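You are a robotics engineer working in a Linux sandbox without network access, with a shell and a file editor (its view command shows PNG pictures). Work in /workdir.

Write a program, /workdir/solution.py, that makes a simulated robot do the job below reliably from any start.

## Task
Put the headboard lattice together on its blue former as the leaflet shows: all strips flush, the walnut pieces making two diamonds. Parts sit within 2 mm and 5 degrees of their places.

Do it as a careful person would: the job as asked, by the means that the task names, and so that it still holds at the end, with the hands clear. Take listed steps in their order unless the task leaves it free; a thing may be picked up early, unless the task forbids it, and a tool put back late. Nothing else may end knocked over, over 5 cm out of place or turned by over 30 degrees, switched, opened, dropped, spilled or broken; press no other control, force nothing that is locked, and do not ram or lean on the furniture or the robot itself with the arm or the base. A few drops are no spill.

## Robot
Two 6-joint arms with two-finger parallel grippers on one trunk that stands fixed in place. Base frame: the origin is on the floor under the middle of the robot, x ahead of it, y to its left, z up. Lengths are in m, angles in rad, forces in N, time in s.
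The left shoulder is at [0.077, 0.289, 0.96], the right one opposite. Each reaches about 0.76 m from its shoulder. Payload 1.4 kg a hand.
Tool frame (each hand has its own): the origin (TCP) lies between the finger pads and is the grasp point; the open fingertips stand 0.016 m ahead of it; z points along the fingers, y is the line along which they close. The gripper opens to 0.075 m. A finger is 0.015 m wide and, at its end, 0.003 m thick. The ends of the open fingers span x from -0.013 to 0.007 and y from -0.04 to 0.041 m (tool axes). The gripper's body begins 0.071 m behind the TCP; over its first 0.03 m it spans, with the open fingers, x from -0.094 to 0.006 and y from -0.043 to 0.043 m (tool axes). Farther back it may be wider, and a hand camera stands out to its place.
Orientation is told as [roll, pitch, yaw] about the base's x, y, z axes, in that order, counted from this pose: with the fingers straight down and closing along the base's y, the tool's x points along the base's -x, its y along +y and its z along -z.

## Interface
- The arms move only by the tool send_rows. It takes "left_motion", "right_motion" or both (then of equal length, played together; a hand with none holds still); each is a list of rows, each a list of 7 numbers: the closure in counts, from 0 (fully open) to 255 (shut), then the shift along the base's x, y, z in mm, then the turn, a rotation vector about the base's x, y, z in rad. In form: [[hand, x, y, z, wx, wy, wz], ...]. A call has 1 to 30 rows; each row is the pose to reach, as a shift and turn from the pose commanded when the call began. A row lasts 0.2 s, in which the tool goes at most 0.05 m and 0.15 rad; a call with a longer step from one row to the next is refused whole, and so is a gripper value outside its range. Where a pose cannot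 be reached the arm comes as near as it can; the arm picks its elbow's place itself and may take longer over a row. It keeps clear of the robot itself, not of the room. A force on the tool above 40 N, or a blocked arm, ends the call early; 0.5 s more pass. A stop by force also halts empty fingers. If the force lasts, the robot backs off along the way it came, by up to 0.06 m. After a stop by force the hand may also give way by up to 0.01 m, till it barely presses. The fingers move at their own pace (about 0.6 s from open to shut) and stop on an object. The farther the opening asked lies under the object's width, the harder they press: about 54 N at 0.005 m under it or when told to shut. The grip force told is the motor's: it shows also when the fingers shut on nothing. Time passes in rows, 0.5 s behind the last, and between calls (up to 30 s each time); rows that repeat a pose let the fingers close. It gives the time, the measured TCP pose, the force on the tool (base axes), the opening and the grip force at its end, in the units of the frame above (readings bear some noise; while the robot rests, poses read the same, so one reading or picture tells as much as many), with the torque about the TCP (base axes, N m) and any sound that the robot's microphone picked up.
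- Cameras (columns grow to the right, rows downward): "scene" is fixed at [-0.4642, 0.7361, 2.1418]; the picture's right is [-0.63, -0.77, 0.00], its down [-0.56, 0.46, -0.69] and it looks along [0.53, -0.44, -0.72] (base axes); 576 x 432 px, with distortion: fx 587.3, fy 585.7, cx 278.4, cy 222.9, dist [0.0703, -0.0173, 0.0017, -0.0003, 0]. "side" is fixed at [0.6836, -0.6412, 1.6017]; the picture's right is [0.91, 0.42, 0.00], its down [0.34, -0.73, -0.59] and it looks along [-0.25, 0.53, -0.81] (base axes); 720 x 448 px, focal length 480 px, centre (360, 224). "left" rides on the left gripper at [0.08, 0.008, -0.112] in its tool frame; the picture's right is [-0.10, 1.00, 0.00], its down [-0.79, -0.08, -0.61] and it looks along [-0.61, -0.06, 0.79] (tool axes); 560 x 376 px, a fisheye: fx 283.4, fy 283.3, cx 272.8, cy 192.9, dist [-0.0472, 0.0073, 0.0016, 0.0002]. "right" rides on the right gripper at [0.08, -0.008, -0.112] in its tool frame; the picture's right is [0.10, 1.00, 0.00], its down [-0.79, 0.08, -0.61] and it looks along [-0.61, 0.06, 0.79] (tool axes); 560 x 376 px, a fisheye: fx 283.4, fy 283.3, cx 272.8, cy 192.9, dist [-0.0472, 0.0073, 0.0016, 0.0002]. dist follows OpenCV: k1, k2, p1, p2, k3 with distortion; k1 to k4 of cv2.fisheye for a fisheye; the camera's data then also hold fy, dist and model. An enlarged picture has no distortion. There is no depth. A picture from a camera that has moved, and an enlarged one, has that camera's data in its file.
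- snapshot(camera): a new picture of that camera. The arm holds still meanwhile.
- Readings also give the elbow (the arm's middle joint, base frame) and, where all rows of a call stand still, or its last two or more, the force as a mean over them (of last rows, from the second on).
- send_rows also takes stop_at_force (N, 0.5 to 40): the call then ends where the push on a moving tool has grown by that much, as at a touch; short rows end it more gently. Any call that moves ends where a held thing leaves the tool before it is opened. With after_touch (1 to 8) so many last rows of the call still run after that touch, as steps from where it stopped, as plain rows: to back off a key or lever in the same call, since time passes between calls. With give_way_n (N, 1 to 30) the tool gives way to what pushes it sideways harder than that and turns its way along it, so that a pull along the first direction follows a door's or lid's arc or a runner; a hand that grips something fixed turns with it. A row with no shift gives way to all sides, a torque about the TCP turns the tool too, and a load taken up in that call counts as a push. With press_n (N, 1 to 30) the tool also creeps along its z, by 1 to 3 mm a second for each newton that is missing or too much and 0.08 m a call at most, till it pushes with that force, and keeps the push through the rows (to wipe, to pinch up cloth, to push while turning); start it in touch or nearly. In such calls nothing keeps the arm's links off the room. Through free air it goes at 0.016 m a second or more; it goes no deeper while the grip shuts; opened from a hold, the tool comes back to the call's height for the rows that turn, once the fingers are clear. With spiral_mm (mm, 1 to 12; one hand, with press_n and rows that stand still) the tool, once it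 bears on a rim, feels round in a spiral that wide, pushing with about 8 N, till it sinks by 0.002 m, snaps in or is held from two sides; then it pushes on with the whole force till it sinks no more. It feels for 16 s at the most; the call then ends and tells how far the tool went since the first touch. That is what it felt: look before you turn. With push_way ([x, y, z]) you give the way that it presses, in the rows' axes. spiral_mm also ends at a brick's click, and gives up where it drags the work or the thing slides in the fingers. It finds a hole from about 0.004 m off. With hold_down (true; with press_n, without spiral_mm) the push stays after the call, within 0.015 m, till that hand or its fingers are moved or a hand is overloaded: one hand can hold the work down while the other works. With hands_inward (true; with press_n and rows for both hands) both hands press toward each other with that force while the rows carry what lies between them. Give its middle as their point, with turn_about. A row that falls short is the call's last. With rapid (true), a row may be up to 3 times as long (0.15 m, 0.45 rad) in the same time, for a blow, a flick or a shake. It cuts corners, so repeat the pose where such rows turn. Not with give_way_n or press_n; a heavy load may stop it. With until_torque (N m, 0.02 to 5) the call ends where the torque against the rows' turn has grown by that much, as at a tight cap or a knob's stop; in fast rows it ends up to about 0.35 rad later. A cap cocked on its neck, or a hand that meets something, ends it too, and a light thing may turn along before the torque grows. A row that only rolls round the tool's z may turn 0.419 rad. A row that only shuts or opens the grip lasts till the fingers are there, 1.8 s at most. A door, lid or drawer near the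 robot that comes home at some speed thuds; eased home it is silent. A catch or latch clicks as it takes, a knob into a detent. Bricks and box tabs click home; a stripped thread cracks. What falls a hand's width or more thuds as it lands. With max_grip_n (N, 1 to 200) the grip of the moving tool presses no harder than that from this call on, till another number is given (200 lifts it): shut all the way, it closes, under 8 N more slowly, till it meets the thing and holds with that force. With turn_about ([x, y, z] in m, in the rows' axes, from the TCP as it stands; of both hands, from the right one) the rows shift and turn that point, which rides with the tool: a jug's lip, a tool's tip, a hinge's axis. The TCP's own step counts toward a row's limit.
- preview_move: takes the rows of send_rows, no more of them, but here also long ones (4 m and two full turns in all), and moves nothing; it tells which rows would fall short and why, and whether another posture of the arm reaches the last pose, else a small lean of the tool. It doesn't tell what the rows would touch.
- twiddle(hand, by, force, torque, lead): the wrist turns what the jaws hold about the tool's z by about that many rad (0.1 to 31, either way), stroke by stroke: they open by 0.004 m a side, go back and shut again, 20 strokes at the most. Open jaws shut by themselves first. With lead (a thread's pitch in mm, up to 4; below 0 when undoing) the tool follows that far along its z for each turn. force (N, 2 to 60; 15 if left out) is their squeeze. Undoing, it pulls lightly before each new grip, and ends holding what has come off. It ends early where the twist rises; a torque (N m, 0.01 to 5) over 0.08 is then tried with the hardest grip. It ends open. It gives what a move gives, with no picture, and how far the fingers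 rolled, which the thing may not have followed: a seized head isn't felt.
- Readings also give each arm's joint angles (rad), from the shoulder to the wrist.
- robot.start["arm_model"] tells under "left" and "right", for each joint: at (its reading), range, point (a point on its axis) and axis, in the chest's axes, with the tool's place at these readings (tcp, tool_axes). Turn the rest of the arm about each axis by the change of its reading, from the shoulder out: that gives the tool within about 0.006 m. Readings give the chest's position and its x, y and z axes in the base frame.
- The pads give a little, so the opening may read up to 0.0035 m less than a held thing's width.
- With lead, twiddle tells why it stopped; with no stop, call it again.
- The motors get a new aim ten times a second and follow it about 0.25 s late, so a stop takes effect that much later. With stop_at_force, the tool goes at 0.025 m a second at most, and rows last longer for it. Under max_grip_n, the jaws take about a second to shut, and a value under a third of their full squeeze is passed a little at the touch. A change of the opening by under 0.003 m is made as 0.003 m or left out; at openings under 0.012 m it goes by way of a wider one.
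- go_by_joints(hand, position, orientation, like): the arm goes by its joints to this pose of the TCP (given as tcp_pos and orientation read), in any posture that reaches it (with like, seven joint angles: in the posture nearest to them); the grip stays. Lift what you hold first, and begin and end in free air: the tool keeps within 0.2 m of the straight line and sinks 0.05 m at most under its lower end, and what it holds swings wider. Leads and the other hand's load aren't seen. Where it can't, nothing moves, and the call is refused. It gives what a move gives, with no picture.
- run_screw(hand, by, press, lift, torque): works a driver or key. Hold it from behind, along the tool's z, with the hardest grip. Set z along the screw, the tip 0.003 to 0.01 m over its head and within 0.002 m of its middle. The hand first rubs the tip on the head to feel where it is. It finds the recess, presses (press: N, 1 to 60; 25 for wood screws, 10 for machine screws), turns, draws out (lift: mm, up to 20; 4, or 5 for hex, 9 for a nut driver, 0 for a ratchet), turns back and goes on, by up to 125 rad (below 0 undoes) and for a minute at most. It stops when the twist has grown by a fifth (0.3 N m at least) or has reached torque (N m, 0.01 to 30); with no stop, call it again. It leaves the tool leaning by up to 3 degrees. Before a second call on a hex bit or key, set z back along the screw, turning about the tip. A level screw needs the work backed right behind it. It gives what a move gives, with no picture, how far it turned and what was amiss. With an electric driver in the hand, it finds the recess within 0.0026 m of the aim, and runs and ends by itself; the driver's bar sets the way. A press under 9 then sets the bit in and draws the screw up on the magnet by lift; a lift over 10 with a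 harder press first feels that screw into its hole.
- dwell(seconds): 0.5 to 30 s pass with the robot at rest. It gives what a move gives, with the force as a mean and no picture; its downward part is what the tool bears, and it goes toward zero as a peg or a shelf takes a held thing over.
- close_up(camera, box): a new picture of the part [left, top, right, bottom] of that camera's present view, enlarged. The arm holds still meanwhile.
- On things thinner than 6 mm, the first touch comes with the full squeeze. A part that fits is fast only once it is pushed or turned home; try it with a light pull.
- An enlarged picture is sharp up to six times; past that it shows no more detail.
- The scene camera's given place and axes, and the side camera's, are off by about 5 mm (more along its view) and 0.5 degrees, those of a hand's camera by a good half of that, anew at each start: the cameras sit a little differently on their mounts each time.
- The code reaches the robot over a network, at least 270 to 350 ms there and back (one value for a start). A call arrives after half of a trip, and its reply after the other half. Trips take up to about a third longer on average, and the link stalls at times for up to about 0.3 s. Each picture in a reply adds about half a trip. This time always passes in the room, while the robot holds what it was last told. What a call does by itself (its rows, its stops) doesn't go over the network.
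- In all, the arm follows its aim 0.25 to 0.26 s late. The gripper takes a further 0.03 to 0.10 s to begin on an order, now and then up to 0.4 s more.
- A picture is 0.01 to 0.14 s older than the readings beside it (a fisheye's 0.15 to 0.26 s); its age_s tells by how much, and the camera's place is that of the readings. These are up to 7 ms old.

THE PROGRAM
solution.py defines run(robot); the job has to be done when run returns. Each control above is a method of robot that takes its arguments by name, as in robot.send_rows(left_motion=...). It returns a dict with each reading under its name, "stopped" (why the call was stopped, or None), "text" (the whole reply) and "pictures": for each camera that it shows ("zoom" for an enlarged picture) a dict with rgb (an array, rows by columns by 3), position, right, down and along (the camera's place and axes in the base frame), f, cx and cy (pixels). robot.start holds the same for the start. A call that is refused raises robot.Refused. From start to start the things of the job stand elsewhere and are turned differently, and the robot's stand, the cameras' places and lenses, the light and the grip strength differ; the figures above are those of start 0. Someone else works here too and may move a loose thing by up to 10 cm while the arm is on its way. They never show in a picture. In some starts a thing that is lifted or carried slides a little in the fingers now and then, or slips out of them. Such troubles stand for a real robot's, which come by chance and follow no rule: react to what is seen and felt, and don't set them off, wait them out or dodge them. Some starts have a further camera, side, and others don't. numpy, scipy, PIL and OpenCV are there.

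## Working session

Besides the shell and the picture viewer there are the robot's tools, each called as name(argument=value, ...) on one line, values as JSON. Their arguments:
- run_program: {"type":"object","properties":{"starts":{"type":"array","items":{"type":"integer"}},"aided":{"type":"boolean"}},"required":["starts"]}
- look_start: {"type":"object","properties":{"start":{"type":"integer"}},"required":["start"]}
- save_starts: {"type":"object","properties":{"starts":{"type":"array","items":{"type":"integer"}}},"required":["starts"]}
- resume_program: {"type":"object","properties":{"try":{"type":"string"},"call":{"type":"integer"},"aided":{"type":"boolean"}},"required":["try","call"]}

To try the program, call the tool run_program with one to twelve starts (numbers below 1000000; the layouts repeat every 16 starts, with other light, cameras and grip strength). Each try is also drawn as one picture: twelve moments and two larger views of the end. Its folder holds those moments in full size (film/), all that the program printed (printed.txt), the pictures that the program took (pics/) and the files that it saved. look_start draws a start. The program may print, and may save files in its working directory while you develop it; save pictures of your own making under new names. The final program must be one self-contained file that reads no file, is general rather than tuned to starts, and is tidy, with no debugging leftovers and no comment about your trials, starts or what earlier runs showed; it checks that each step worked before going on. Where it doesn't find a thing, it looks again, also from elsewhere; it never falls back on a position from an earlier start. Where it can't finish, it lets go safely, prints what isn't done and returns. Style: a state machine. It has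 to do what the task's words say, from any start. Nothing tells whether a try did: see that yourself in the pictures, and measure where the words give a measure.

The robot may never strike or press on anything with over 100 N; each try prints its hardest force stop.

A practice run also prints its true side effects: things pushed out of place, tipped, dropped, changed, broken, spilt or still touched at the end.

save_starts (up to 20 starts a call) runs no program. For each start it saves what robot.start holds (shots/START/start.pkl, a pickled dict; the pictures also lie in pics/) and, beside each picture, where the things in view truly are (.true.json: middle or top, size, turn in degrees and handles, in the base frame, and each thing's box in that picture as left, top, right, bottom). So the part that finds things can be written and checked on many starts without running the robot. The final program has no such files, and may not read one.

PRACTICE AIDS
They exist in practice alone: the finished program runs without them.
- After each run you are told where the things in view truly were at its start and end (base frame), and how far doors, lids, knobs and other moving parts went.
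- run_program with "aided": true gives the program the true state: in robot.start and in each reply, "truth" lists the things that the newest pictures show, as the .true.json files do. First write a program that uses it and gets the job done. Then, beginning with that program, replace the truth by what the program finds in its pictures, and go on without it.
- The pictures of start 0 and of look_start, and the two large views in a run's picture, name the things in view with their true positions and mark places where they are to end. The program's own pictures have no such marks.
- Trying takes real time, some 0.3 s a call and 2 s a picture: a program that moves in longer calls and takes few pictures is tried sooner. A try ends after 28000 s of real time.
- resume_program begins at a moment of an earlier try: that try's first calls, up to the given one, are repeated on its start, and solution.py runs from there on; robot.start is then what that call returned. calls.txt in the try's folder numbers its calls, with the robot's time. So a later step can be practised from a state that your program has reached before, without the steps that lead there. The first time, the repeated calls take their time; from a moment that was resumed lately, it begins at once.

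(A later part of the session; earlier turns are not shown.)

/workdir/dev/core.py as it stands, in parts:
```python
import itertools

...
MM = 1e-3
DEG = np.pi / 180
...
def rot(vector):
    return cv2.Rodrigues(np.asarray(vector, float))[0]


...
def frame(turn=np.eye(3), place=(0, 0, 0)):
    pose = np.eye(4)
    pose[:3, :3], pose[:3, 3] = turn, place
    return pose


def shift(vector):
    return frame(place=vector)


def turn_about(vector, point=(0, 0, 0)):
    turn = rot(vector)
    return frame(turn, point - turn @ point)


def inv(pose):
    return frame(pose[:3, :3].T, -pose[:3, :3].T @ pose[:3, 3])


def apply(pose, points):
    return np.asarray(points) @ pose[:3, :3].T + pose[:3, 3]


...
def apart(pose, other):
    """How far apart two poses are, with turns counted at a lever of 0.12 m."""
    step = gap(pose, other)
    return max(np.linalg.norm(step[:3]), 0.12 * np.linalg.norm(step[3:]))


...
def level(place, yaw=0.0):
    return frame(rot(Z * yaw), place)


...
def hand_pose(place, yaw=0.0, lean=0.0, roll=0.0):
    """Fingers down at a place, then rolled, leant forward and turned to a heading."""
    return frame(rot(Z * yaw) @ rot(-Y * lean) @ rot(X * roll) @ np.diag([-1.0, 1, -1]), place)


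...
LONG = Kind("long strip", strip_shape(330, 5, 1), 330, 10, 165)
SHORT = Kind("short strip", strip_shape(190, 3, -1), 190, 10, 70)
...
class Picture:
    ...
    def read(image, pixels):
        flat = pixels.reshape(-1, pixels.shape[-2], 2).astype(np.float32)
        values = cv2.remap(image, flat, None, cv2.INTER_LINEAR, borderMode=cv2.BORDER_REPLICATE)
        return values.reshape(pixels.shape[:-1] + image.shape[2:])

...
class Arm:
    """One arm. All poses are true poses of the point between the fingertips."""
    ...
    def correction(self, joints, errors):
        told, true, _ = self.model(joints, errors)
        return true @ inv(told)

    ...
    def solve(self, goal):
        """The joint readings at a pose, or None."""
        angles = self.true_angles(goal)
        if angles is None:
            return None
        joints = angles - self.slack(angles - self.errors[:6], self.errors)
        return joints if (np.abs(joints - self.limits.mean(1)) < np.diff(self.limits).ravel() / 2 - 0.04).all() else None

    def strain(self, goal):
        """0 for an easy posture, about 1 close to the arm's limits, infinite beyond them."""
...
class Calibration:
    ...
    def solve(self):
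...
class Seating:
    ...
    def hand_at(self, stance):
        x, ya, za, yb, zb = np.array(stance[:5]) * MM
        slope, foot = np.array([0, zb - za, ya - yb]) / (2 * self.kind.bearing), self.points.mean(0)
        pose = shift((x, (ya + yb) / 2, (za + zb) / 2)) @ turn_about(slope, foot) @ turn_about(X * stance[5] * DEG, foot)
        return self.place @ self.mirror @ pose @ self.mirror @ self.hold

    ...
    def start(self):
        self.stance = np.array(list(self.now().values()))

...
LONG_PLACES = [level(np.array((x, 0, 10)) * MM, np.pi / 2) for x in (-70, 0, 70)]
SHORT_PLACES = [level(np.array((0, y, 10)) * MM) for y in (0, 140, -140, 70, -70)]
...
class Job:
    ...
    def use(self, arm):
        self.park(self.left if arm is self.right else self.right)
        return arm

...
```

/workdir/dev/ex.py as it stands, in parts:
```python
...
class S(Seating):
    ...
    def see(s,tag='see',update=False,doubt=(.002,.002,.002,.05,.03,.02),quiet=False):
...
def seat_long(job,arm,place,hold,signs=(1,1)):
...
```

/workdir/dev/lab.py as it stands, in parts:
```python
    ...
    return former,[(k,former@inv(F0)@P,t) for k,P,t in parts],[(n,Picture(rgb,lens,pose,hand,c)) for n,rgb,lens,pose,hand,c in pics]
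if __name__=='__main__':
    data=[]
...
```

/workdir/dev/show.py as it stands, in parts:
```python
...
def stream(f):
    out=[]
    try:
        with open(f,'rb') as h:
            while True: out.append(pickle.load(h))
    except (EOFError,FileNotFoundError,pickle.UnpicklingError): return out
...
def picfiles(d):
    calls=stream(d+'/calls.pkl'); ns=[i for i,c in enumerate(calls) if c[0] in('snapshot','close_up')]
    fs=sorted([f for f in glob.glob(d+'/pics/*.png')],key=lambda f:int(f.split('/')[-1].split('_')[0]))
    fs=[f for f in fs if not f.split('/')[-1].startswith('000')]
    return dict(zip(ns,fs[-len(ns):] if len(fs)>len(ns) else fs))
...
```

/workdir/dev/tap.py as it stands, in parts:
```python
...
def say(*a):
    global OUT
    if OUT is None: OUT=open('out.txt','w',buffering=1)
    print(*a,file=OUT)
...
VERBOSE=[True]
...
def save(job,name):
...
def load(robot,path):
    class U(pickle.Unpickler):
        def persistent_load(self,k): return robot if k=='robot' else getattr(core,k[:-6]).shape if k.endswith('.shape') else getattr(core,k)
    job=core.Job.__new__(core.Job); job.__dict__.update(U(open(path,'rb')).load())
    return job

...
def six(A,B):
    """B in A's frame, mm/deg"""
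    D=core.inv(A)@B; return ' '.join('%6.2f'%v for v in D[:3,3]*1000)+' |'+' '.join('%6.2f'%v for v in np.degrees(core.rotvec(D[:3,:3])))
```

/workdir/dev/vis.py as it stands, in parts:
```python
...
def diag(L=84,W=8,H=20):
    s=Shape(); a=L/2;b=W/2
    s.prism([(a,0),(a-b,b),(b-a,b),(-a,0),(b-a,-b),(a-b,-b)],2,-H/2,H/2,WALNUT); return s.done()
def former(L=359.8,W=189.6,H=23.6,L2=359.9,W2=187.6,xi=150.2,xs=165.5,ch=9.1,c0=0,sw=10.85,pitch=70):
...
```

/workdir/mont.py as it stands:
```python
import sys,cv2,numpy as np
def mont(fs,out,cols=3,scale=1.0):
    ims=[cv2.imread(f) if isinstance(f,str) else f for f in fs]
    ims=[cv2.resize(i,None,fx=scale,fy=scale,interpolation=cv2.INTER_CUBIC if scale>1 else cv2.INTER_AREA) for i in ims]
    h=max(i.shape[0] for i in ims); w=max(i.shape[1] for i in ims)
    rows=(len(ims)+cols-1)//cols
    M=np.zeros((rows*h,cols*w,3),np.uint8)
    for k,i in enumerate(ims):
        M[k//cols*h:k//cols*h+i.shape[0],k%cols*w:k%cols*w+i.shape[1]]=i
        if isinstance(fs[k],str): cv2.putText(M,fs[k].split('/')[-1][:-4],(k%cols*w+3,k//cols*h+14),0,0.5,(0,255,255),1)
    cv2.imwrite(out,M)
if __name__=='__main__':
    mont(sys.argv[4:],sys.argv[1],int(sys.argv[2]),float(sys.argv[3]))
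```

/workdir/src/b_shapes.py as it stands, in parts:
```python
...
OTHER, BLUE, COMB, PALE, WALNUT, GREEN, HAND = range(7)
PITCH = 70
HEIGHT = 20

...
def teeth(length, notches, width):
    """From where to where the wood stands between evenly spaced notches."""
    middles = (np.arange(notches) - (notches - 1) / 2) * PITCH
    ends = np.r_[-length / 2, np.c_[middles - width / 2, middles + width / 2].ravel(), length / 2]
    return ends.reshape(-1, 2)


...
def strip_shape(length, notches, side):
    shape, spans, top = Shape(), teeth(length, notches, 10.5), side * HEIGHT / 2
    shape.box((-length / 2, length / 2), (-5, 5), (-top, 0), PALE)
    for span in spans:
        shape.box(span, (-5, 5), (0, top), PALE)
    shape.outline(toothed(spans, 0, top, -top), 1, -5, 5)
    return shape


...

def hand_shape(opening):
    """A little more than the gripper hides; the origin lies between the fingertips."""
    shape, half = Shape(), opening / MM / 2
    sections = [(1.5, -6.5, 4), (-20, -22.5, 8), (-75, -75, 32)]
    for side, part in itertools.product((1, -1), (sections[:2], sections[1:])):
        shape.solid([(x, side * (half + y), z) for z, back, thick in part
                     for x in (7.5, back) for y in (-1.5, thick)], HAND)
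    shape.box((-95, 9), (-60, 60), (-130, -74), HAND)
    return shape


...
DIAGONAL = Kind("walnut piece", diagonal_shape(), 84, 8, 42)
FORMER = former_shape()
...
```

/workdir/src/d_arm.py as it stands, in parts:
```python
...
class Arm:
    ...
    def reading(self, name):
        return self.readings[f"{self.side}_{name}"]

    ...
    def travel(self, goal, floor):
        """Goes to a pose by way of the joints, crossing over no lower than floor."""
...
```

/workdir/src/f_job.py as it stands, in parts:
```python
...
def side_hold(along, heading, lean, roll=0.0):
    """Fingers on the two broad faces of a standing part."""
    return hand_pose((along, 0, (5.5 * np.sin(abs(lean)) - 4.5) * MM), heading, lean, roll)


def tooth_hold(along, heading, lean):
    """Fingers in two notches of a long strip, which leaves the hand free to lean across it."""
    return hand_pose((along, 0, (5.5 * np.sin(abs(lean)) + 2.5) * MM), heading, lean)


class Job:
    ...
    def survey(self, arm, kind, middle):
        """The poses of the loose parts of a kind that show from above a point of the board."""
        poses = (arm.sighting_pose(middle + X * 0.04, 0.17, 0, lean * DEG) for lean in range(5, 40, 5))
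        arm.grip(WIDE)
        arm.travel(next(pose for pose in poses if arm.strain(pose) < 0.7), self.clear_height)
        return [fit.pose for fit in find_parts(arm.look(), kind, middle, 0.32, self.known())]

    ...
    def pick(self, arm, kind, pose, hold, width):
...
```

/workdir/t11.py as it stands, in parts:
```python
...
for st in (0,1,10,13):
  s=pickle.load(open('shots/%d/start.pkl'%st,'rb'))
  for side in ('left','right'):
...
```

resume_program(try="010_start10", call=47)

```text
start 10: the program crashed; ended at 173 s after 33 calls; force stops 0; side effects: none; picture: runs/018_start10/film.png
truly, at the start (base frame, m): long lattice strip middle [0.25, -0.05, 0.749], turned -90.0 degrees; long lattice strip middle [0.291, -0.05, 0.749], turned -90.0 degrees; long lattice strip middle [0.332, -0.05, 0.749], turned -90.0 degrees; short lattice strip middle [0.4, 0.166, 0.749], turned -90.0 degrees; short lattice strip middle [0.4, 0.206, 0.749], turned -90.0 degrees; short lattice strip middle [0.4, 0.246, 0.749], turned -90.0 degrees; short lattice strip middle [0.332, 0.289, 0.749], turned 97.0 degrees; short lattice strip middle [0.4, 0.326, 0.749], turned -90.0 degrees; walnut diagonal middle [0.302, -0.392, 0.749], turned 97.0 degrees; walnut diagonal middle [0.48, -0.424, 0.74], turned -7.0 degrees; walnut diagonal middle [0.238, -0.348, 0.749], turned 173.0 degrees; walnut diagonal middle [0.345, -0.358, 0.749], turned 72.0 degrees; walnut diagonal middle [0.268, -0.279, 0.749], turned -86.0 degrees; walnut diagonal middle [0.51, -0.285, 0.749], turned -86.0 degrees; walnut diagonal middle [0.387, -0.339, 0.749], turned -102.0 degrees; walnut diagonal middle [0.444, -0.252, 0.749], turned -177.0 degrees
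truly, at the end (base frame, m): long lattice strip middle [0.25, -0.05, 0.749], turned -90.0 degrees; long lattice strip middle [0.462, -0.05, 0.774], turned -90.0 degrees; long lattice strip middle [0.392, -0.049, 0.774], turned -90.0 degrees; short lattice strip middle [0.4, 0.166, 0.749], turned -90.0 degrees; short lattice strip middle [0.4, 0.206, 0.749], turned -90.0 degrees; short lattice strip middle [0.4, 0.246, 0.749], turned -90.0 degrees; short lattice strip middle [0.332, 0.289, 0.749], turned 97.0 degrees; short lattice strip middle [0.4, 0.326, 0.749], turned -90.0 degrees; walnut diagonal middle [0.302, -0.392, 0.749], turned 97.0 degrees; walnut diagonal middle [0.48, -0.424, 0.74], turned -7.0 degrees; walnut diagonal middle [0.238, -0.348, 0.749], turned 173.0 degrees; walnut diagonal middle [0.345, -0.358, 0.749], turned 72.0 degrees; walnut diagonal middle [0.268, -0.279, 0.749], turned -86.0 degrees; walnut diagonal middle [0.51, -0.285, 0.749], turned -86.0 degrees; walnut diagonal middle [0.387, -0.339, 0.749], turned -101.0 degrees; walnut diagonal middle [0.444, -0.252, 0.749], turned -177.0 degrees
Traceback (most recent call last):
  File "/workdir/dev/tap.py", line 41, in run
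    try: fn(Tap(robot))
         ~~^^^^^^^^^^^^
  File "solution.py", line 12, in run
    hold=job.pick(arm,LONG,pose,tooth_hold(0.035,-np.pi/2,(10+10*i)*DEG),0.0595)
  File "/workdir/dev/core.py", line 977, in pick
    arm.settle(shift(Z * 0.022) @ pose @ hold, 2 * MM)
               ~~~~~~~~~~~~~~~~~^~~~~~
ValueError: matmul: Input operand 1 does not have enough dimensions (has 0, gufunc core with signature (n?,k),(k,m?)->(n?,m?) requires 1)
```

```bash
cd /workdir && cat runs/018_start10/out.txt; tail -1 runs/018_start10/calls.txt
```

```text
#2   see     x -2.7 A -5.1  23.6 B -6.0  38.0 r -5.1  q 0.86  dF -1.0 -1.5 -1.7  dH 0.8 0.2
#3   hover   x -5.6 A -6.7  17.5 B -5.4  29.7 r -6.1  f -0.1 -0.6  0.4
#4   A       x -7.0 A  0.3   5.0 B -2.7  19.0 r -6.3  f  0.5 -1.5  0.4
#5   along   x  3.2 A -1.4   2.4 B -5.3   9.6 r -5.1  f -1.3  1.0 -0.1
#6   B       x  2.7 A  0.5   0.8 B  2.3  -0.9 r -4.5  f -2.5 -2.5  2.5
#7   home    x -0.4 A -0.5   0.4 B -0.1  -0.6 r -0.8  f -0.1  0.3  3.2
#8   see     x -0.3 A -0.9   0.1 B -0.1   0.3 r -0.7  q 0.89  dF -1.1 -0.2 -0.3  dH 0.9 0.3
#13 found long strip 2.7s [248 -50 749 y89 up1.0 q0.90] [289 -51 749 y89 up1.0 q0.92]
#22  see     x -9.3 A -5.8  33.0 B -4.2  47.6 r -8.3  q 0.85  dF 1.8 3.7 -3.1  dH 1.0 1.6
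#23  hover   x -4.7 A -5.0  14.3 B -3.4  26.5 r -6.2  f  0.9  1.3 -0.2
#24  A       x -6.5 A  0.3   4.2 B -3.6  19.0 r -5.7  f -0.8 -2.9  0.1
#25  along   x  1.3 A -1.7   0.3 B -5.8  12.8 r -4.3  f -3.3 -1.6  0.9
#26  B       x  1.0 A  0.3   0.8 B  4.0   5.8 r -3.4  f -3.6 -3.8  3.8
#27  home    x -0.9 A -0.3  -0.6 B  1.3  -0.0 r  0.0  f  1.8  2.6  1.5
#28  see     x -0.1 A -1.2  -0.0 B -0.7   0.3 r  0.0  q 0.88  dF -1.7 -0.8 -0.8  dH 0.4 0.0
Traceback (most recent call last):
  File "/workdir/dev/tap.py", line 41, in run
    try: fn(Tap(robot))
         ~~^^^^^^^^^^^^
  File "solution.py", line 12, in run
    hold=job.pick(arm,LONG,pose,tooth_hold(0.035,-np.pi/2,(10+10*i)*DEG),0.0595)
  File "/workdir/dev/core.py", line 977, in pick
    arm.settle(shift(Z * 0.022) @ pose @ hold, 2 * MM)
               ~~~~~~~~~~~~~~~~~^~~~~~
ValueError: matmul: Input operand 1 does not have enough dimensions (has 0, gufunc core with signature (n?,k),(k,m?)->(n?,m?) requires 1)

80 172.7 s snapshot
```

```bash
cd /workdir && python3 - <<'EOF'
import sys; sys.path.insert(0,'dev')
from show import *
for f in stream('runs/018_start10/fits.pkl')[-3:]: print(f['n'],f['name'],f['q'],f['pose'][:3,3])
EOF
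python3 dev/show.py 018:10 2 1.4 1 - 28 33
```

```text
28 former 0.7999829258087469 [ 0.4588273  -0.04894598  0.75840727]
28 long 0.88495336895488 [ 0.45982859 -0.049096    0.76854254]
33 long 0.020295728233670905 [ 0.24839071 -0.05041643  0.74868652]
```

View /workdir/v/a.png

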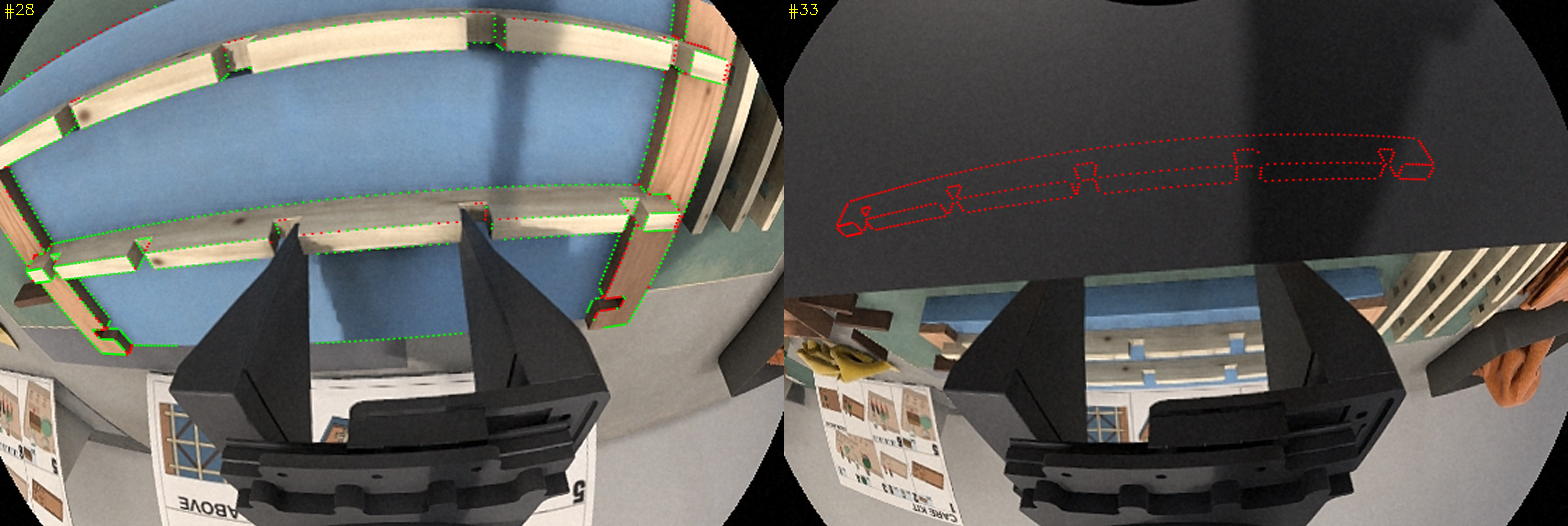

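```bash
cd /workdir && python3 dev/show.py 018:10 2 1.2 0 - 13 16 && python3 - <<'EOF'
import sys; sys.path.insert(0,'dev')
from show import *
import json,cv2,numpy as np
from core import *
pf=picfiles('runs/018_start10'); print(pf.keys())
F={f['n']:f for f in stream('runs/018_start10/fits.pkl')}
for n in pf:
    if n in F: print(n,F[n]['cam'][:3,3].round(3))
EOF
```

```text
dict_keys([2, 8, 13, 15, 17, 22, 28, 33])
2 [ 0.291 -0.003  0.908]
8 [ 0.295 -0.006  0.886]
13 [ 0.139 -0.005  0.993]
15 [ 0.189 -0.008  0.899]
17 [ 0.19  -0.003  0.881]
22 [ 0.356 -0.009  0.909]
28 [ 0.367 -0.005  0.885]
33 [ 0.131 -0.004  0.877]
```

View /workdir/v/a.png

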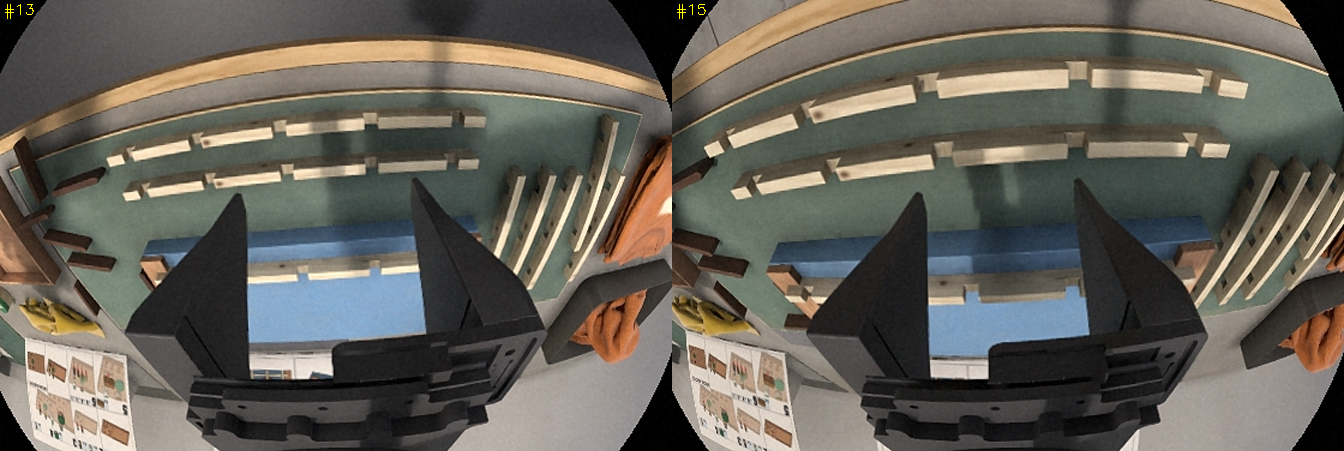

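```bash
cd /workdir && python3 - <<'EOF'
import sys; sys.path.insert(0,'dev')
from show import *
import json,cv2,numpy as np,pickle
from core import *
pf=picfiles('runs/018_start10')
F={f['n']:f for f in stream('runs/018_start10/fits.pkl')}
R=[]
for n,r0 in ((13,(20,45)),(33,(170,200))):
    im=cv2.imread(pf[n]).astype(float); d=json.load(open(pf[n][:-3]+'json'))
    col=im[r0[0]:r0[1],276:284].mean(1); g=np.linalg.norm(np.diff(col,axis=0),axis=1); 
    i=np.flatnonzero(g>12)[0]; v=r0[0]+i+.5
    K=np.array([[d['f'],0,d['cx']-.5],[0,d['fy'],d['cy']-.5],[0,0,1]])
    p=cv2.fisheye.undistortPoints(np.array([[[280.,v]]]),K,np.array(d['dist'][:4]))[0,0]
    ray=F[n]['cam'][:3,:3]@np.r_[p,1]; R.append((F[n]['cam'][:3,3],ray)); print(v,ray/np.linalg.norm(ray))
(a,u),(b,w)=R
t=np.linalg.solve(np.c_[u[[0,2]],-w[[0,2]]],(b-a)[[0,2]]); print(a+t[0]*u)
EOF
python3 - <<'EOF'
from PIL import Image
a=Image.open('/workdir/shots/10/pics/000_scene.png') if __import__('os').path.exists('/workdir/shots/10/pics/000_scene.png') else Image.open('/workdir/runs/010_start10/pics/000_scene.png')
b=Image.open('/workdir/runs/018_start10/film/'+sorted(__import__('os').listdir('/workdir/runs/018_start10/film'))[-1]); print(b.size,sorted(__import__('os').listdir('/workdir/runs/018_start10/film')))
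c=Image.new('RGB',(a.width+b.width,max(a.height,b.height))); c.paste(a,(0,0)); c.paste(b,(a.width,0)); c.save('/workdir/v/a.png')
EOF
```

```text
29.5 [ 0.16646096  0.02176015 -0.98580791]
191.5 [ 0.84525807 -0.0588797  -0.53110449]
[ 0.16187491 -0.00204337  0.85776588]
(640, 400) ['00_94s.png', '01_99s.png', '02_104s.png', '03_113s.png', '04_120s.png', '05_130s.png', '06_130s.png', '07_138s.png', '08_150s.png', '09_159s.png', '10_171s.png', '11_173s.png']
```

View /workdir/v/a.png

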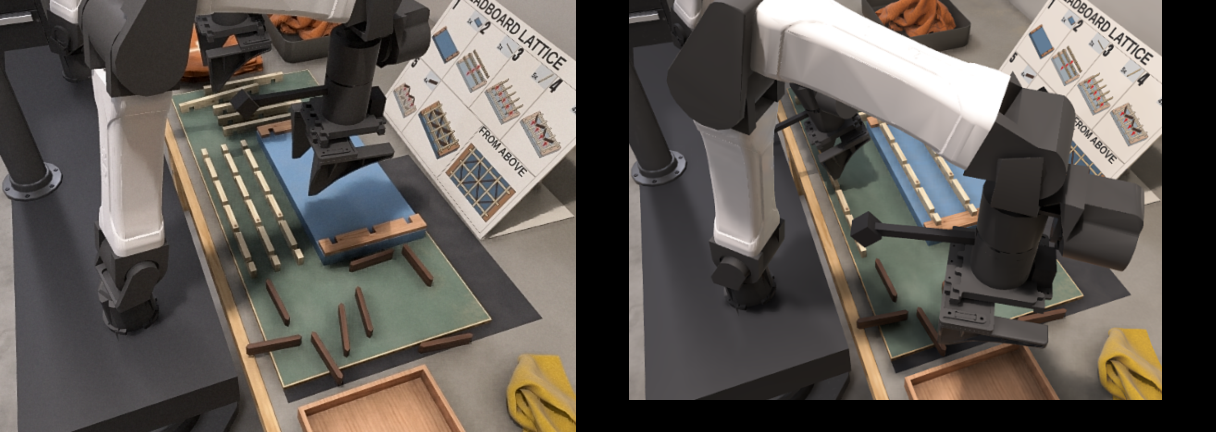

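```bash
cd /workdir && cat > solution.py <<'EOF'
import sys; sys.path.insert(0,'/workdir/dev')
from ex import *
@guard
def run(robot):
    job=load(robot,'/workdir/runs/010_start10/state_held.pkl'); arm=job.left
    for a in job.arms: a.wrist=a.pivots[5]+a.axes[5]*((a.pivots[4]-a.pivots[5])@a.axes[5])
    seat_long(job,arm,LONG_PLACES[0],job.hold)
    VERBOSE[0]=False
    poses=job.survey(arm,LONG,job.board+(-0.17,0.03,0))
    arm=job.use(job.right)
    for i,pose in enumerate(sorted(poses,key=lambda p:-p[0,3])):
        if pose[1,0]<0: pose=pose@level((0,0,0),np.pi)
        hold=job.pick(arm,LONG,pose,tooth_hold(-0.035,-np.pi/2,(12,0)[i]*DEG),0.0595)
        seat_long(job,arm,LONG_PLACES[2-i],hold,(-1,1))
    save(job,'longs')
    arm=job.use(job.left)
    poses=job.survey(arm,SHORT,job.board+(-0.06,0.28,0))
    pose=min(poses,key=lambda p:p[1,3])
    if pose[0,0]<0: pose=pose@level((0,0,0),np.pi)
    hold=job.pick(arm,SHORT,pose,shift(Z*0.004)@side_hold(-0.035,0,25*DEG),0.010)
    say('width',arm.reading('gripper_width'))
    e=S(job,arm,SHORT,SHORT_PLACES[0],hold,(1,1))
    arm.travel(e.hand_at((0,0,35,0,35,0)),job.clear_height-0.01); VERBOSE[0]=True; e.see(update=True)
    job.hold=e.hold; job.shorts=poses; save(job,'short')
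EOF
```

```text
(no output)
```

resume_program(try="010_start10", call=47)

```text
start 10: the program crashed; ended at 175 s after 33 calls; force stops 0; side effects: none; picture: runs/019_start10/film.png
truly, at the start (base frame, m): long lattice strip middle [0.25, -0.05, 0.749], turned -90.0 degrees; long lattice strip middle [0.291, -0.05, 0.749], turned -90.0 degrees; long lattice strip middle [0.332, -0.05, 0.749], turned -90.0 degrees; short lattice strip middle [0.4, 0.166, 0.749], turned -90.0 degrees; short lattice strip middle [0.4, 0.206, 0.749], turned -90.0 degrees; short lattice strip middle [0.4, 0.246, 0.749], turned -90.0 degrees; short lattice strip middle [0.332, 0.289, 0.749], turned 97.0 degrees; short lattice strip middle [0.4, 0.326, 0.749], turned -90.0 degrees; walnut diagonal middle [0.302, -0.392, 0.749], turned 97.0 degrees; walnut diagonal middle [0.48, -0.424, 0.74], turned -7.0 degrees; walnut diagonal middle [0.238, -0.348, 0.749], turned 173.0 degrees; walnut diagonal middle [0.345, -0.358, 0.749], turned 72.0 degrees; walnut diagonal middle [0.268, -0.279, 0.749], turned -86.0 degrees; walnut diagonal middle [0.51, -0.285, 0.749], turned -86.0 degrees; walnut diagonal middle [0.387, -0.339, 0.749], turned -102.0 degrees; walnut diagonal middle [0.444, -0.252, 0.749], turned -177.0 degrees
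truly, at the end (base frame, m): long lattice strip middle [0.25, -0.05, 0.749], turned -90.0 degrees; long lattice strip middle [0.534, -0.051, 0.779], turned -91.0 degrees; long lattice strip middle [0.392, -0.05, 0.774], turned -90.0 degrees; short lattice strip middle [0.4, 0.166, 0.749], turned -90.0 degrees; short lattice strip middle [0.4, 0.206, 0.749], turned -90.0 degrees; short lattice strip middle [0.4, 0.246, 0.749], turned -90.0 degrees; short lattice strip middle [0.332, 0.289, 0.749], turned 97.0 degrees; short lattice strip middle [0.4, 0.326, 0.749], turned -90.0 degrees; walnut diagonal middle [0.302, -0.392, 0.749], turned 97.0 degrees; walnut diagonal middle [0.48, -0.424, 0.74], turned -7.0 degrees; walnut diagonal middle [0.238, -0.348, 0.749], turned 173.0 degrees; walnut diagonal middle [0.345, -0.358, 0.749], turned 72.0 degrees; walnut diagonal middle [0.268, -0.279, 0.749], turned -86.0 degrees; walnut diagonal middle [0.51, -0.285, 0.749], turned -86.0 degrees; walnut diagonal middle [0.387, -0.339, 0.749], turned -102.0 degrees; walnut diagonal middle [0.444, -0.252, 0.749], turned -177.0 degrees
Traceback (most recent call last):
  File "/workdir/dev/tap.py", line 41, in run
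    try: fn(Tap(robot))
         ~~^^^^^^^^^^^^
  File "solution.py", line 14, in run
    seat_long(job,arm,LONG_PLACES[2-i],hold,(-1,1))
    ~~~~~~~~~^^^^^^^^^^^^^^^^^^^^^^^^^^^^^^^^^^^^^^
  File "/workdir/dev/ex.py", line 29, in seat_long
    e.p('home',(8,dict(yb=0,za=0,zb=0,roll=0,fyb=0,fza=-2,fzb=-2)),(5,dict(x=0,fx=0,fza=-.5,fzb=-.5))); e.see()
    ~~~^^^^^^^^^^^^^^^^^^^^^^^^^^^^^^^^^^^^^^^^^^^^^^^^^^^^^^^^^^^^^^^^^^^^^^^^^^^^^^^^^^^^^^^^^^^^^^^
  File "/workdir/dev/ex.py", line 9, in p
    r=s.play(*moves); a=s.arm; R=(s.place@s.mirror)[:3,:3]
  File "/workdir/dev/core.py", line 849, in play
    self.arm.play(path + path[-1:] * 2)
    ~~~~~~~~~~~~~^^^^^^^^^^^^^^^^^^^^^^
  File "/workdir/dev/core.py", line 648, in play
    raise Trouble(f"the {self.side} arm was stopped: {stopped}")
core.Trouble: the right arm was stopped: stopped in row 8 (right hand): the held thing left the tool; the commanded pose is now the measured one
```

```bash
cd /workdir && cat runs/019_start10/out.txt | tail -n +8; tail -1 runs/019_start10/calls.txt
```

```text
#13 found long strip 2.5s [248 -51 749 y89 up1.0 q0.88] [289 -52 749 y89 up1.0 q0.92]
#28  see     x -6.8 A -3.3  29.5 B -3.6  42.7 r -7.3  q 0.65  dF 3.2 1.2 0.9  dH 1.1 0.6
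#29  hover   x -4.9 A -5.0  18.0 B -4.9  28.3 r -6.3  f  0.2  0.8 -0.4
#30  A       x -4.9 A  0.0  -0.1 B -5.7  16.2 r -5.5  f  1.3  1.2 -0.1
#31  along   x  2.6 A -0.6  -0.2 B -6.4   9.9 r -3.7  f -1.3  3.9 -0.1
#32  B       x  1.8 A  0.3  -1.0 B -2.3   8.2 r -3.1  f -0.8  1.3  3.5
#33 STOP stopped in row 8 (right hand): the held thing left the tool; the commanded pose is now the measured one
Traceback (most recent call last):
  File "/workdir/dev/tap.py", line 41, in run
    try: fn(Tap(robot))
         ~~^^^^^^^^^^^^
  File "solution.py", line 14, in run
    seat_long(job,arm,LONG_PLACES[2-i],hold,(-1,1))
    ~~~~~~~~~^^^^^^^^^^^^^^^^^^^^^^^^^^^^^^^^^^^^^^
  File "/workdir/dev/ex.py", line 29, in seat_long
    e.p('home',(8,dict(yb=0,za=0,zb=0,roll=0,fyb=0,fza=-2,fzb=-2)),(5,dict(x=0,fx=0,fza=-.5,fzb=-.5))); e.see()
    ~~~^^^^^^^^^^^^^^^^^^^^^^^^^^^^^^^^^^^^^^^^^^^^^^^^^^^^^^^^^^^^^^^^^^^^^^^^^^^^^^^^^^^^^^^^^^^^^^^
  File "/workdir/dev/ex.py", line 9, in p
    r=s.play(*moves); a=s.arm; R=(s.place@s.mirror)[:3,:3]
  File "/workdir/dev/core.py", line 849, in play
    self.arm.play(path + path[-1:] * 2)
    ~~~~~~~~~~~~~^^^^^^^^^^^^^^^^^^^^^^
  File "/workdir/dev/core.py", line 648, in play
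    raise Trouble(f"the {self.side} arm was stopped: {stopped}")
core.Trouble: the right arm was stopped: stopped in row 8 (right hand): the held thing left the tool; the commanded pose is now the measured one

80 175.0 s send_rows
```

```bash
cd /workdir && python3 dev/show.py 019:10 2 1.3 1 - 22 28; python3 - <<'EOF'
import sys; sys.path.insert(0,'/workdir/dev')
from show import *
c=stream('/workdir/runs/019_start10/calls.pkl')
for i,(n,kw,r) in enumerate(c):
    if i>=17 and n=='send_rows': print(i,r['clock'],r['right_tcp_pos'],r['right_gripper_width'],r['right_grasp_force'],r['right_wrist_torque'])
EOF
```

```text
17 139.7 [0.2888, -0.0766, 0.8082] 0.0668 0.0 [0.0, 0.0, -0.02]
19 142.1 [0.2894, -0.0743, 0.7906] 0.0668 0.0 [0.0, 0.02, -0.01]
21 144.0 [0.2892, -0.0735, 0.7772] 0.0668 0.0 [-0.01, 0.02, 0.03]
22 145.0 [0.2891, -0.0735, 0.7772] 0.0668 0.0 [-0.01, 0.01, 0.01]
23 146.0 [0.2891, -0.0736, 0.7772] 0.0668 0.0 [0.0, 0.03, -0.05]
24 147.0 [0.2891, -0.0736, 0.7772] 0.0668 0.0 [0.05, 0.0, 0.0]
25 148.9 [0.2894, -0.0739, 0.7767] 0.0577 58.8 [-0.07, 0.04, -0.01]
26 150.8 [0.2863, -0.0782, 0.8222] 0.0577 58.8 [0.03, -0.01, 0.03]
27 154.9 [0.5323, -0.073, 0.8378] 0.0577 58.8 [0.0, 0.01, -0.02]
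29 157.7 [0.5344, -0.0746, 0.8248] 0.0577 59.1 [-0.01, 0.0, 0.0]
30 162.9 [0.5322, -0.0751, 0.8089] 0.0577 59.0 [-0.06, -0.04, 0.19]
31 166.2 [0.5339, -0.0822, 0.8062] 0.0577 59.1 [-0.06, -0.01, -0.01]
32 171.8 [0.5322, -0.0813, 0.805] 0.0577 59.6 [0.65, -0.06, -0.21]
33 175.0 [0.5384, -0.0729, 0.8098] 0.0 43.8 [0.07, -0.05, -0.01]
```

View /workdir/v/a.png

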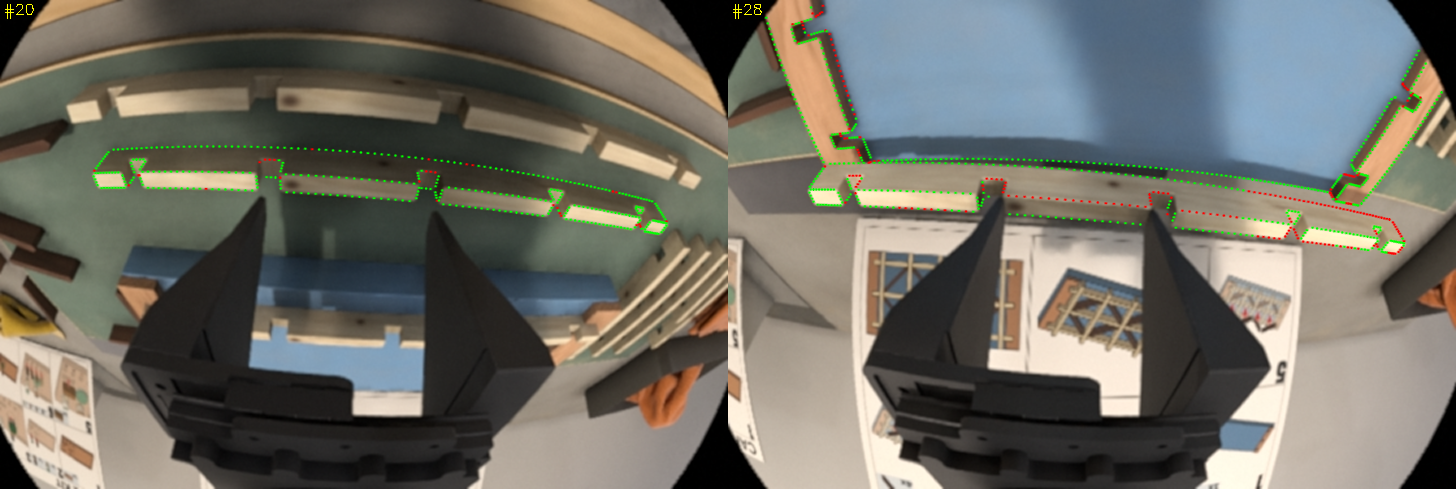

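```bash
cd /workdir && python3 - <<'EOF'
import sys; sys.path.insert(0,'/workdir/dev')
from show import *
from tap import six
from core import *
for f in stream('/workdir/runs/019_start10/fits.pkl'):
    if f['n'] in (2,8,18,20,28) and f['name']=='long': print(f['n'],'%.2f'%f['q'],(f['pose'][:3,3]*1000).round(1),'hand in part',six(f['pose'],f['hand']@inv(hand_pose((0,0,0),-np.pi/2))))
c=stream('/workdir/runs/019_start10/calls.pkl')
for i,(n,kw,r) in enumerate(c):
    if 17<=i<=25 and n=='send_rows': print(i,np.round(kw['right_motion'][-1],3),r['right_tcp_pos'],r['right_orientation'],r.get('right_mean force'))
EOF
```

```text
2 0.86 [394.4 -52.8 801.4] hand in part  35.19   1.16   3.28 | -7.37  -0.05  -0.21
8 0.89 [389.2 -50.2 770.4] hand in part  35.26   1.11   3.14 | -7.44  -0.21  -0.22
18 0.88 [289.1 -48.  748.2] hand in part -36.87  -0.78  43.84 |-10.83   0.25  -0.52
20 0.91 [288.7 -47.9 748. ] hand in part -35.16  -1.51  26.27 |-11.88  -0.22  -0.24
28 0.65 [534.5 -45.8 808.9] hand in part -35.03  -1.24  12.32 |-11.53   0.16   0.14
17 [ 28.9    0.15   0.15 -16.67   0.    -0.     0.  ] [0.2888, -0.0766, 0.8082] [0.002, -0.258, 0.057] None
19 [ 28.9    0.13   2.26 -18.3    0.    -0.02   0.01] [0.2894, -0.0743, 0.7906] [0.009, -0.277, 0.061] None
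21 [ 28.9   -0.79   0.55 -22.98  -0.    -0.     0.  ] [0.2892, -0.0735, 0.7772] [0.005, -0.281, 0.068] None
22 [28.9  -0.53 -0.41 -9.95 -0.    0.   -0.  ] [0.2891, -0.0735, 0.7772] [0.005, -0.281, 0.068] None
23 [28.9  -0.43 -0.41 -9.95 -0.    0.   -0.  ] [0.2891, -0.0736, 0.7772] [0.003, -0.281, 0.068] None
24 [28.9  -0.43 -0.3  -9.95  0.    0.   -0.  ] [0.2891, -0.0736, 0.7772] [0.003, -0.281, 0.068] None
25 [255.   0.   0.   0.   0.   0.   0.] [0.2894, -0.0739, 0.7767] [0.002, -0.284, 0.068] [1.16, 0.78, 1.74]
```

```bash
cd /workdir && python3 - <<'EOF'
import sys; sys.path.insert(0,'/workdir/dev')
from show import *
c=stream('/workdir/runs/019_start10/calls.pkl')
print([l for l in c[21][2]['text'].split('\n') if not l.startswith(('left_','right_','chest'))]); print(c[21][2].keys())
import glob
seen={}
for d in glob.glob('/workdir/runs/*'):
    for n,kw,r in stream(d+'/calls.pkl')[1:]:
        for l in r.get('text','').split('\n'):
            if n=='send_rows' and not l.startswith(('left_','right_','chest','clock','left joints','right joints')): seen.setdefault(l[:60],(d[-11:],l))
for k,v in list(seen.items())[:12]: print(v[0],v[1][:330])
EOF
```

```text
['clock: 144.0', "right hand out of reach, approached as far as the arm can: row 3 (row 3: the arm would meet the robot's body; short by 0.003 m and 0.0 rad)", "right joints allow a turn about the tool's z of: [1.396, -2.967]"]
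dict_keys(['stopped', 'text', 'clock', 'left_tcp_pos', 'left_orientation', 'left_wrist_force', 'left_wrist_torque', 'left_gripper_width', 'left_grasp_force', 'left_joint angles', 'left_elbow', 'right_tcp_pos', 'right_orientation', 'right_wrist_force', 'right_wrist_torque', 'right_gripper_width', 'right_grasp_force', 'right_joint angles', 'right_elbow', 'right hand out of reach, approached as far as the arm can', "right joints allow a turn about the tool's z of", 'chest position', 'chest axes', 'pictures'])
019_start10 right hand out of reach, approached as far as the arm can: row 3 (row 3: the arm would meet the robot's body; short by 0.003 m and 0.0 rad)
019_start10 stopped in row 8 (right hand): the held thing left the tool; the commanded pose is now the measured one
```

```bash
cd /workdir && cat > src/f_plan.py <<'EOF'


# ---------------------------------------------------------------- planning

# Poses in the former's frame: where the parts belong, in the leaflet's order ...
PLACES = {LONG: [level(np.array((x, 0, 10)) * MM, np.pi / 2) for x in (70, 0, -70)],
          SHORT: [level(np.array((0, y, 10)) * MM) for y in (0, 70, -70, 140, -140)],
          DIAGONAL: [level(np.array((x, y, 10)) * MM, np.sign(x) * slant * 45 * DEG)
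                     for x in (35, -35) for y, slant in ((-105, 1), (-35, -1), (35, 1), (105, -1))]}
# ... and where one can rest on the work so far, to be taken anew or by the other hand.
RESTS = {LONG: [level(np.array((x, 0, 19)) * MM, np.pi / 2) for x in (-35, 35)],
         SHORT: [level(np.array((-20, y, 30)) * MM) for y in (-105, -35, 35, 105)],
         DIAGONAL: [level(np.array((x + 15 * sx, y + 15 * sy, 30)) * MM, -sx * sy * 45 * DEG)
                    for x, sx in ((-70, 1), (0, -1)) for y in (-70, 0, 70) for sy in (1, -1)]}
HALF_TURNS = [frame(np.diag(signs)) for signs in ((1., 1, 1), (-1., -1, 1), (1., -1, -1), (-1., 1, -1))]
LEANS = np.arange(-20, 41, 5) * DEG
PLATFORM_EDGE = np.array([0.162, 0.858])  # x and z of the front edge of the robot's own platform
HOPELESS = np.inf


def likenesses(kind):
    """The turns after which a part looks the same."""
    return HALF_TURNS if kind is DIAGONAL else HALF_TURNS[:2]


def face_up(pose):
    """By how many quarter turns about its length a part is rolled from standing upright."""
    return round(np.arctan2(-pose[2, 1], pose[2, 2]) / (np.pi / 2)) % 4


class Grasp:
    """The hand's pose in a part's frame, before the fingers shut (approach) and after (hold)."""

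    def __init__(self, kind, face, along, heading, lean, depth, slant=0.0):
        top, self.width = (kind.width, HEIGHT * MM) if face % 2 else (HEIGHT * MM, kind.width)
        self.play = 8 * MM if face % 2 == 0 else 5 * MM
        if abs(np.sin(heading)) > 0.5:
            self.width, self.play = (PITCH - NOTCH) * MM, 3.5 * MM
        point = np.array([along, 0, top / 2 - depth + 5.5 * MM * abs(np.sin(lean))])
        roll = frame(rot(X * face * np.pi / 2))
        self.hold = roll @ hand_pose(point, heading, lean)
        self.approach = roll @ turn_about(X * slant, point) @ hand_pose(point, heading, lean)
        self.upright = face == 0
        self.cost = 0.3 * (lean / (35 * DEG) - 0.2) ** 2 + 0.3 * abs(along) / kind.length + 2 * abs(slant)


def grasps(kind, face, depth, slants=(0,)):
    """Ways to take a part by one of its four long sides; an upright long strip is taken by two notches."""
    if kind is LONG and face == 0:
        alongs, headings, depth, slants = (-35, 35), (-np.pi / 2, np.pi / 2), 9 * MM, (0,)
    else:
        alongs, headings = (-26, -9, 0, 9, 26) if kind is DIAGONAL else (-35, 35), (0, np.pi)
    return [Grasp(kind, face, along * MM, heading, lean, depth, slant * DEG) for along in alongs
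            for heading in headings for slant in slants for lean in (LEANS[4:11:2] if slant else LEANS)]


def edge_points(bodies):
    return np.vstack([np.zeros((0, 3))] + [apply(pose, shape.points[::2]) for shape, pose in bodies])


def clearance(arm, pose, opening, points):
    """How near the hand and its camera come to any of some points."""
    local = apply(inv(pose), points[np.linalg.norm(points - pose[:3, 3], axis=1) < 0.2])
    faces = np.array(hand_shape(round(opening, 3)).faces)
    hand = (np.tensordot(local, faces[..., :3], (1, 2)) + faces[..., 3]).max(2)
    camera = np.linalg.norm(local - arm.told_mount[:3, 3], axis=1) - 25 * MM
    return min(hand.min(initial=1), camera.min(initial=1))


def pose_cost(arm, pose, opening, points, ground):
    """How awkward it is for an arm to come down to a pose among obstacles."""
    cost = arm.strain(pose) + arm.strain(shift(Z * 0.03) @ pose)
    camera = apply(pose, arm.told_mount[:3, 3])
    if cost > 2 or camera[2] < ground + 0.05:
        return HOPELESS
    told = apply(inv(arm.correction(arm.solve(pose), arm.errors)), camera)
    if np.linalg.norm(np.maximum(told[::2] - PLATFORM_EDGE, 0)) < 0.036 or camera[0] < PLATFORM_EDGE[0]:
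        return HOPELESS
    room = clearance(arm, pose, opening, points)
    return cost + 2 * max(0, 1 - room / (6 * MM)) ** 2 if room > -1 * MM else HOPELESS


class Planner:
    """Weighs the ways in which the arms can bring a loose part of one kind to a place."""

    def __init__(self, arms, kind, former, fixed, loose):
        self.arms, self.kind, self.former, self.loose = arms, kind, former, loose
        self.fixed, self.ground = edge_points(fixed), former[2, 3] - 24 * MM
        self.takings, self.onward = {}, {}

    def setting(self, arm, hold, width, place):
        """The cost of setting a held part down at a place, and that place turned to suit the hand."""
        def cost(at):
            pose = self.former @ at @ hold
            if pose[2, 2] > -0.6:
                return HOPELESS
            return 2 * pose_cost(arm, pose, width + (6 if width > 0.05 else 10) * MM, self.fixed, self.former[2, 3])

        return min(((cost(place @ turn), place @ turn) for turn in likenesses(self.kind)), key=first)

    def taking(self, pose, slants=(0,)):
        """The (cost, arm, grasp) of each way to take the part that lies at a pose."""
        key = pose.tobytes(), slants
        if key not in self.takings:
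            face, others = face_up(pose), [(kind.shape, at) for kind, at in self.loose if apart(at, pose) > 1 * MM]
            points, underside = np.vstack([self.fixed, edge_points(others)]), apply(pose, self.kind.shape.corners)[:, 2].min()
            depth = 7 * MM if face % 2 else 9.5 * MM if self.kind is SHORT or underside < self.ground - 4 * MM else 13 * MM
            ways = [(grasp.cost + pose_cost(arm, pose @ grasp.approach, grasp.width + 2 * grasp.play, points, underside),
                     arm, grasp) for arm in self.arms for grasp in grasps(self.kind, face, depth, slants)]
            self.takings[key] = sorted((way for way in ways if way[0] < HOPELESS), key=first)
        return self.takings[key]

    def direct(self, pose, place):
        """The best (cost, arm, grasp) for bringing a part to its place in one go."""
        best = HOPELESS, None, None
        for cost, arm, grasp in self.taking(pose):
            if grasp.upright and cost < best[0]:
                best = min(best, (cost + self.setting(arm, grasp.hold, grasp.width, place)[0], arm, grasp), key=first)
        return best

    def resting(self, arm, hold, width, place):
        """The best (cost, rest) for putting a held part down on its way to a place."""
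        if place.tobytes() not in self.onward:
            rests = [(self.direct(self.former @ rest, place)[0], rest) for rest in RESTS[self.kind]]
            self.onward[place.tobytes()] = sorted(rests, key=first)[:6]
        best = HOPELESS, None
        for onward, rest in self.onward[place.tobytes()]:
            if onward < best[0]:
                cost, at = self.setting(arm, hold, width, rest)
                best = min(best, (onward + cost / 2, at), key=first)
        return best

    def fetch(self, pose, place):
        """The best (cost, arm, grasp) for a part's first step toward a place."""
        best = self.direct(pose, place)
        for slants in ((0,), (-35, -20, 20, 35)):
            for cost, arm, grasp in self.taking(pose, slants):
                if cost + DETOUR < best[0]:
                    if grasp.upright:
                        cost += self.resting(arm, grasp.hold, grasp.width, place)[0]
                    else:
                        cost += self.passing(arm, grasp.hold, grasp.width, place)[0]
                    best = min(best, (cost + DETOUR, arm, grasp), key=first)
            if best[0] < 2 * DETOUR:
                break
        return best

    def passing(self, arm, hold, width, place):
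        return (0 if abs(hold[0, 3]) > 0.02 else HOPELESS), None


DETOUR = 2.0


def first(items):
    return items[0]
EOF
mv src/f_job.py src/g_job.py
python3 - <<'EOF'
s=open('src/b_shapes.py').read()
s=s.replace("PITCH = 70\nHEIGHT = 20","PITCH, NOTCH, HEIGHT = 70, 10.5, 20").replace("teeth(length, notches, 10.5)","teeth(length, notches, NOTCH)").replace("def hand_shape(opening):","@functools.cache\ndef hand_shape(opening):")
open('src/b_shapes.py','w').write(s)
s=open('src/a_geom.py').read()
s=s.replace("import itertools","import functools\nimport itertools")
open('src/a_geom.py','w').write(s)
EOF
./build.sh
cat > t12.py <<'EOF'
import sys,time,json,glob; sys.path.insert(0,'dev')
from core import *
import pickle
np.set_printoptions(precision=2,suppress=True,linewidth=200)
def layout(st):
    s=pickle.load(open('shots/%d/start.pkl'%st,'rb')); T={}
    for f in glob.glob('shots/%d/**/*.true.json'%st,recursive=True):
        j=json.load(open(f))
        for t in (j if isinstance(j,list) else j.get('things',j.get('truth'))):
            T[tuple(t['middle'])]=t
    loose=[]
    for m,t in T.items():
        kind=LONG if 'long' in t['name'] else SHORT if 'short' in t['name'] else DIAGONAL
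        yaw=t.get('turn',t.get('turned'))*DEG+(np.pi/2 if kind is SHORT else 0)
        P=level(m,yaw)
        if kind is DIAGONAL and m[2] in (0.734,0.743): P=P@frame(rot(X*np.pi/2))
        loose.append((kind,P))
    L=max([p for k,p in loose if k is LONG],key=lambda p:p[0,3])
    return [Arm(None,dict(s),sd) for sd in('left','right')],level((L[0,3]+0.128,L[1,3],0.763)),loose
if __name__=='__main__':
    arms,F,loose=layout(0)
    for kind in (LONG,SHORT,DIAGONAL):
      print(kind.name)
      for xc in (0.42,0.44,0.46,0.48,0.51,0.56):
        out=[]
        for y0 in (-0.15,-0.05,0.05):
            F=level((xc,y0,0.763)); fixed=[(FORMER,F)]+[(k.shape,F@p) for k in (LONG,SHORT,DIAGONAL)[:(LONG,SHORT,DIAGONAL).index(kind)] for p in PLACES[k]]
            pl=Planner(arms,kind,F,fixed,[]); o=''
            for place in PLACES[kind]:
                c=[min(g.cost+pl.setting(a,g.hold,g.width,place)[0] for g in grasps(kind,0,0.013 if kind is DIAGONAL else .0095) if g.hold[0,2]>=-1e-6 or kind is LONG) for a in arms]
                o+=' %s%.1f'%('LR'[int(np.argmin(c))],min(c))+('*' if max(c)<1.5 else ' ')
            out.append(o)
        print(xc,'|'.join(out))
EOF
python3 -c "
import json,glob
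f=glob.glob('/workdir/shots/0/**/*.true.json',recursive=True)[0]; print(str(json.load(open(f)))[:300])"; time python3 t12.py
```

```text
{'time_s': 0.0, 'things': [{'name': 'long lattice strip', 'centre': [0.35, 0.0, 0.749], 'size': [0.33, 0.01, 0.02], 'yaw': -90.0, 'tilt': 0, 'foot_top_z': [0.739, 0.759], 'box': [315, 142, 382, 248]}, {'name': 'long lattice strip', 'centre': [0.391, 0.0, 0.749], 'size': [0.33, 0.01, 0.02], 'yaw': -9Traceback (most recent call last):
  File "/workdir/t12.py", line 21, in <module>
    arms,F,loose=layout(0)
                 ~~~~~~^^^
  File "/workdir/t12.py", line 10, in layout
    T[tuple(t['middle'])]=t
            ~^^^^^^^^^^
KeyError: 'middle'

real	0m0.741s
user	0m0.700s
sys	0m0.126s
```

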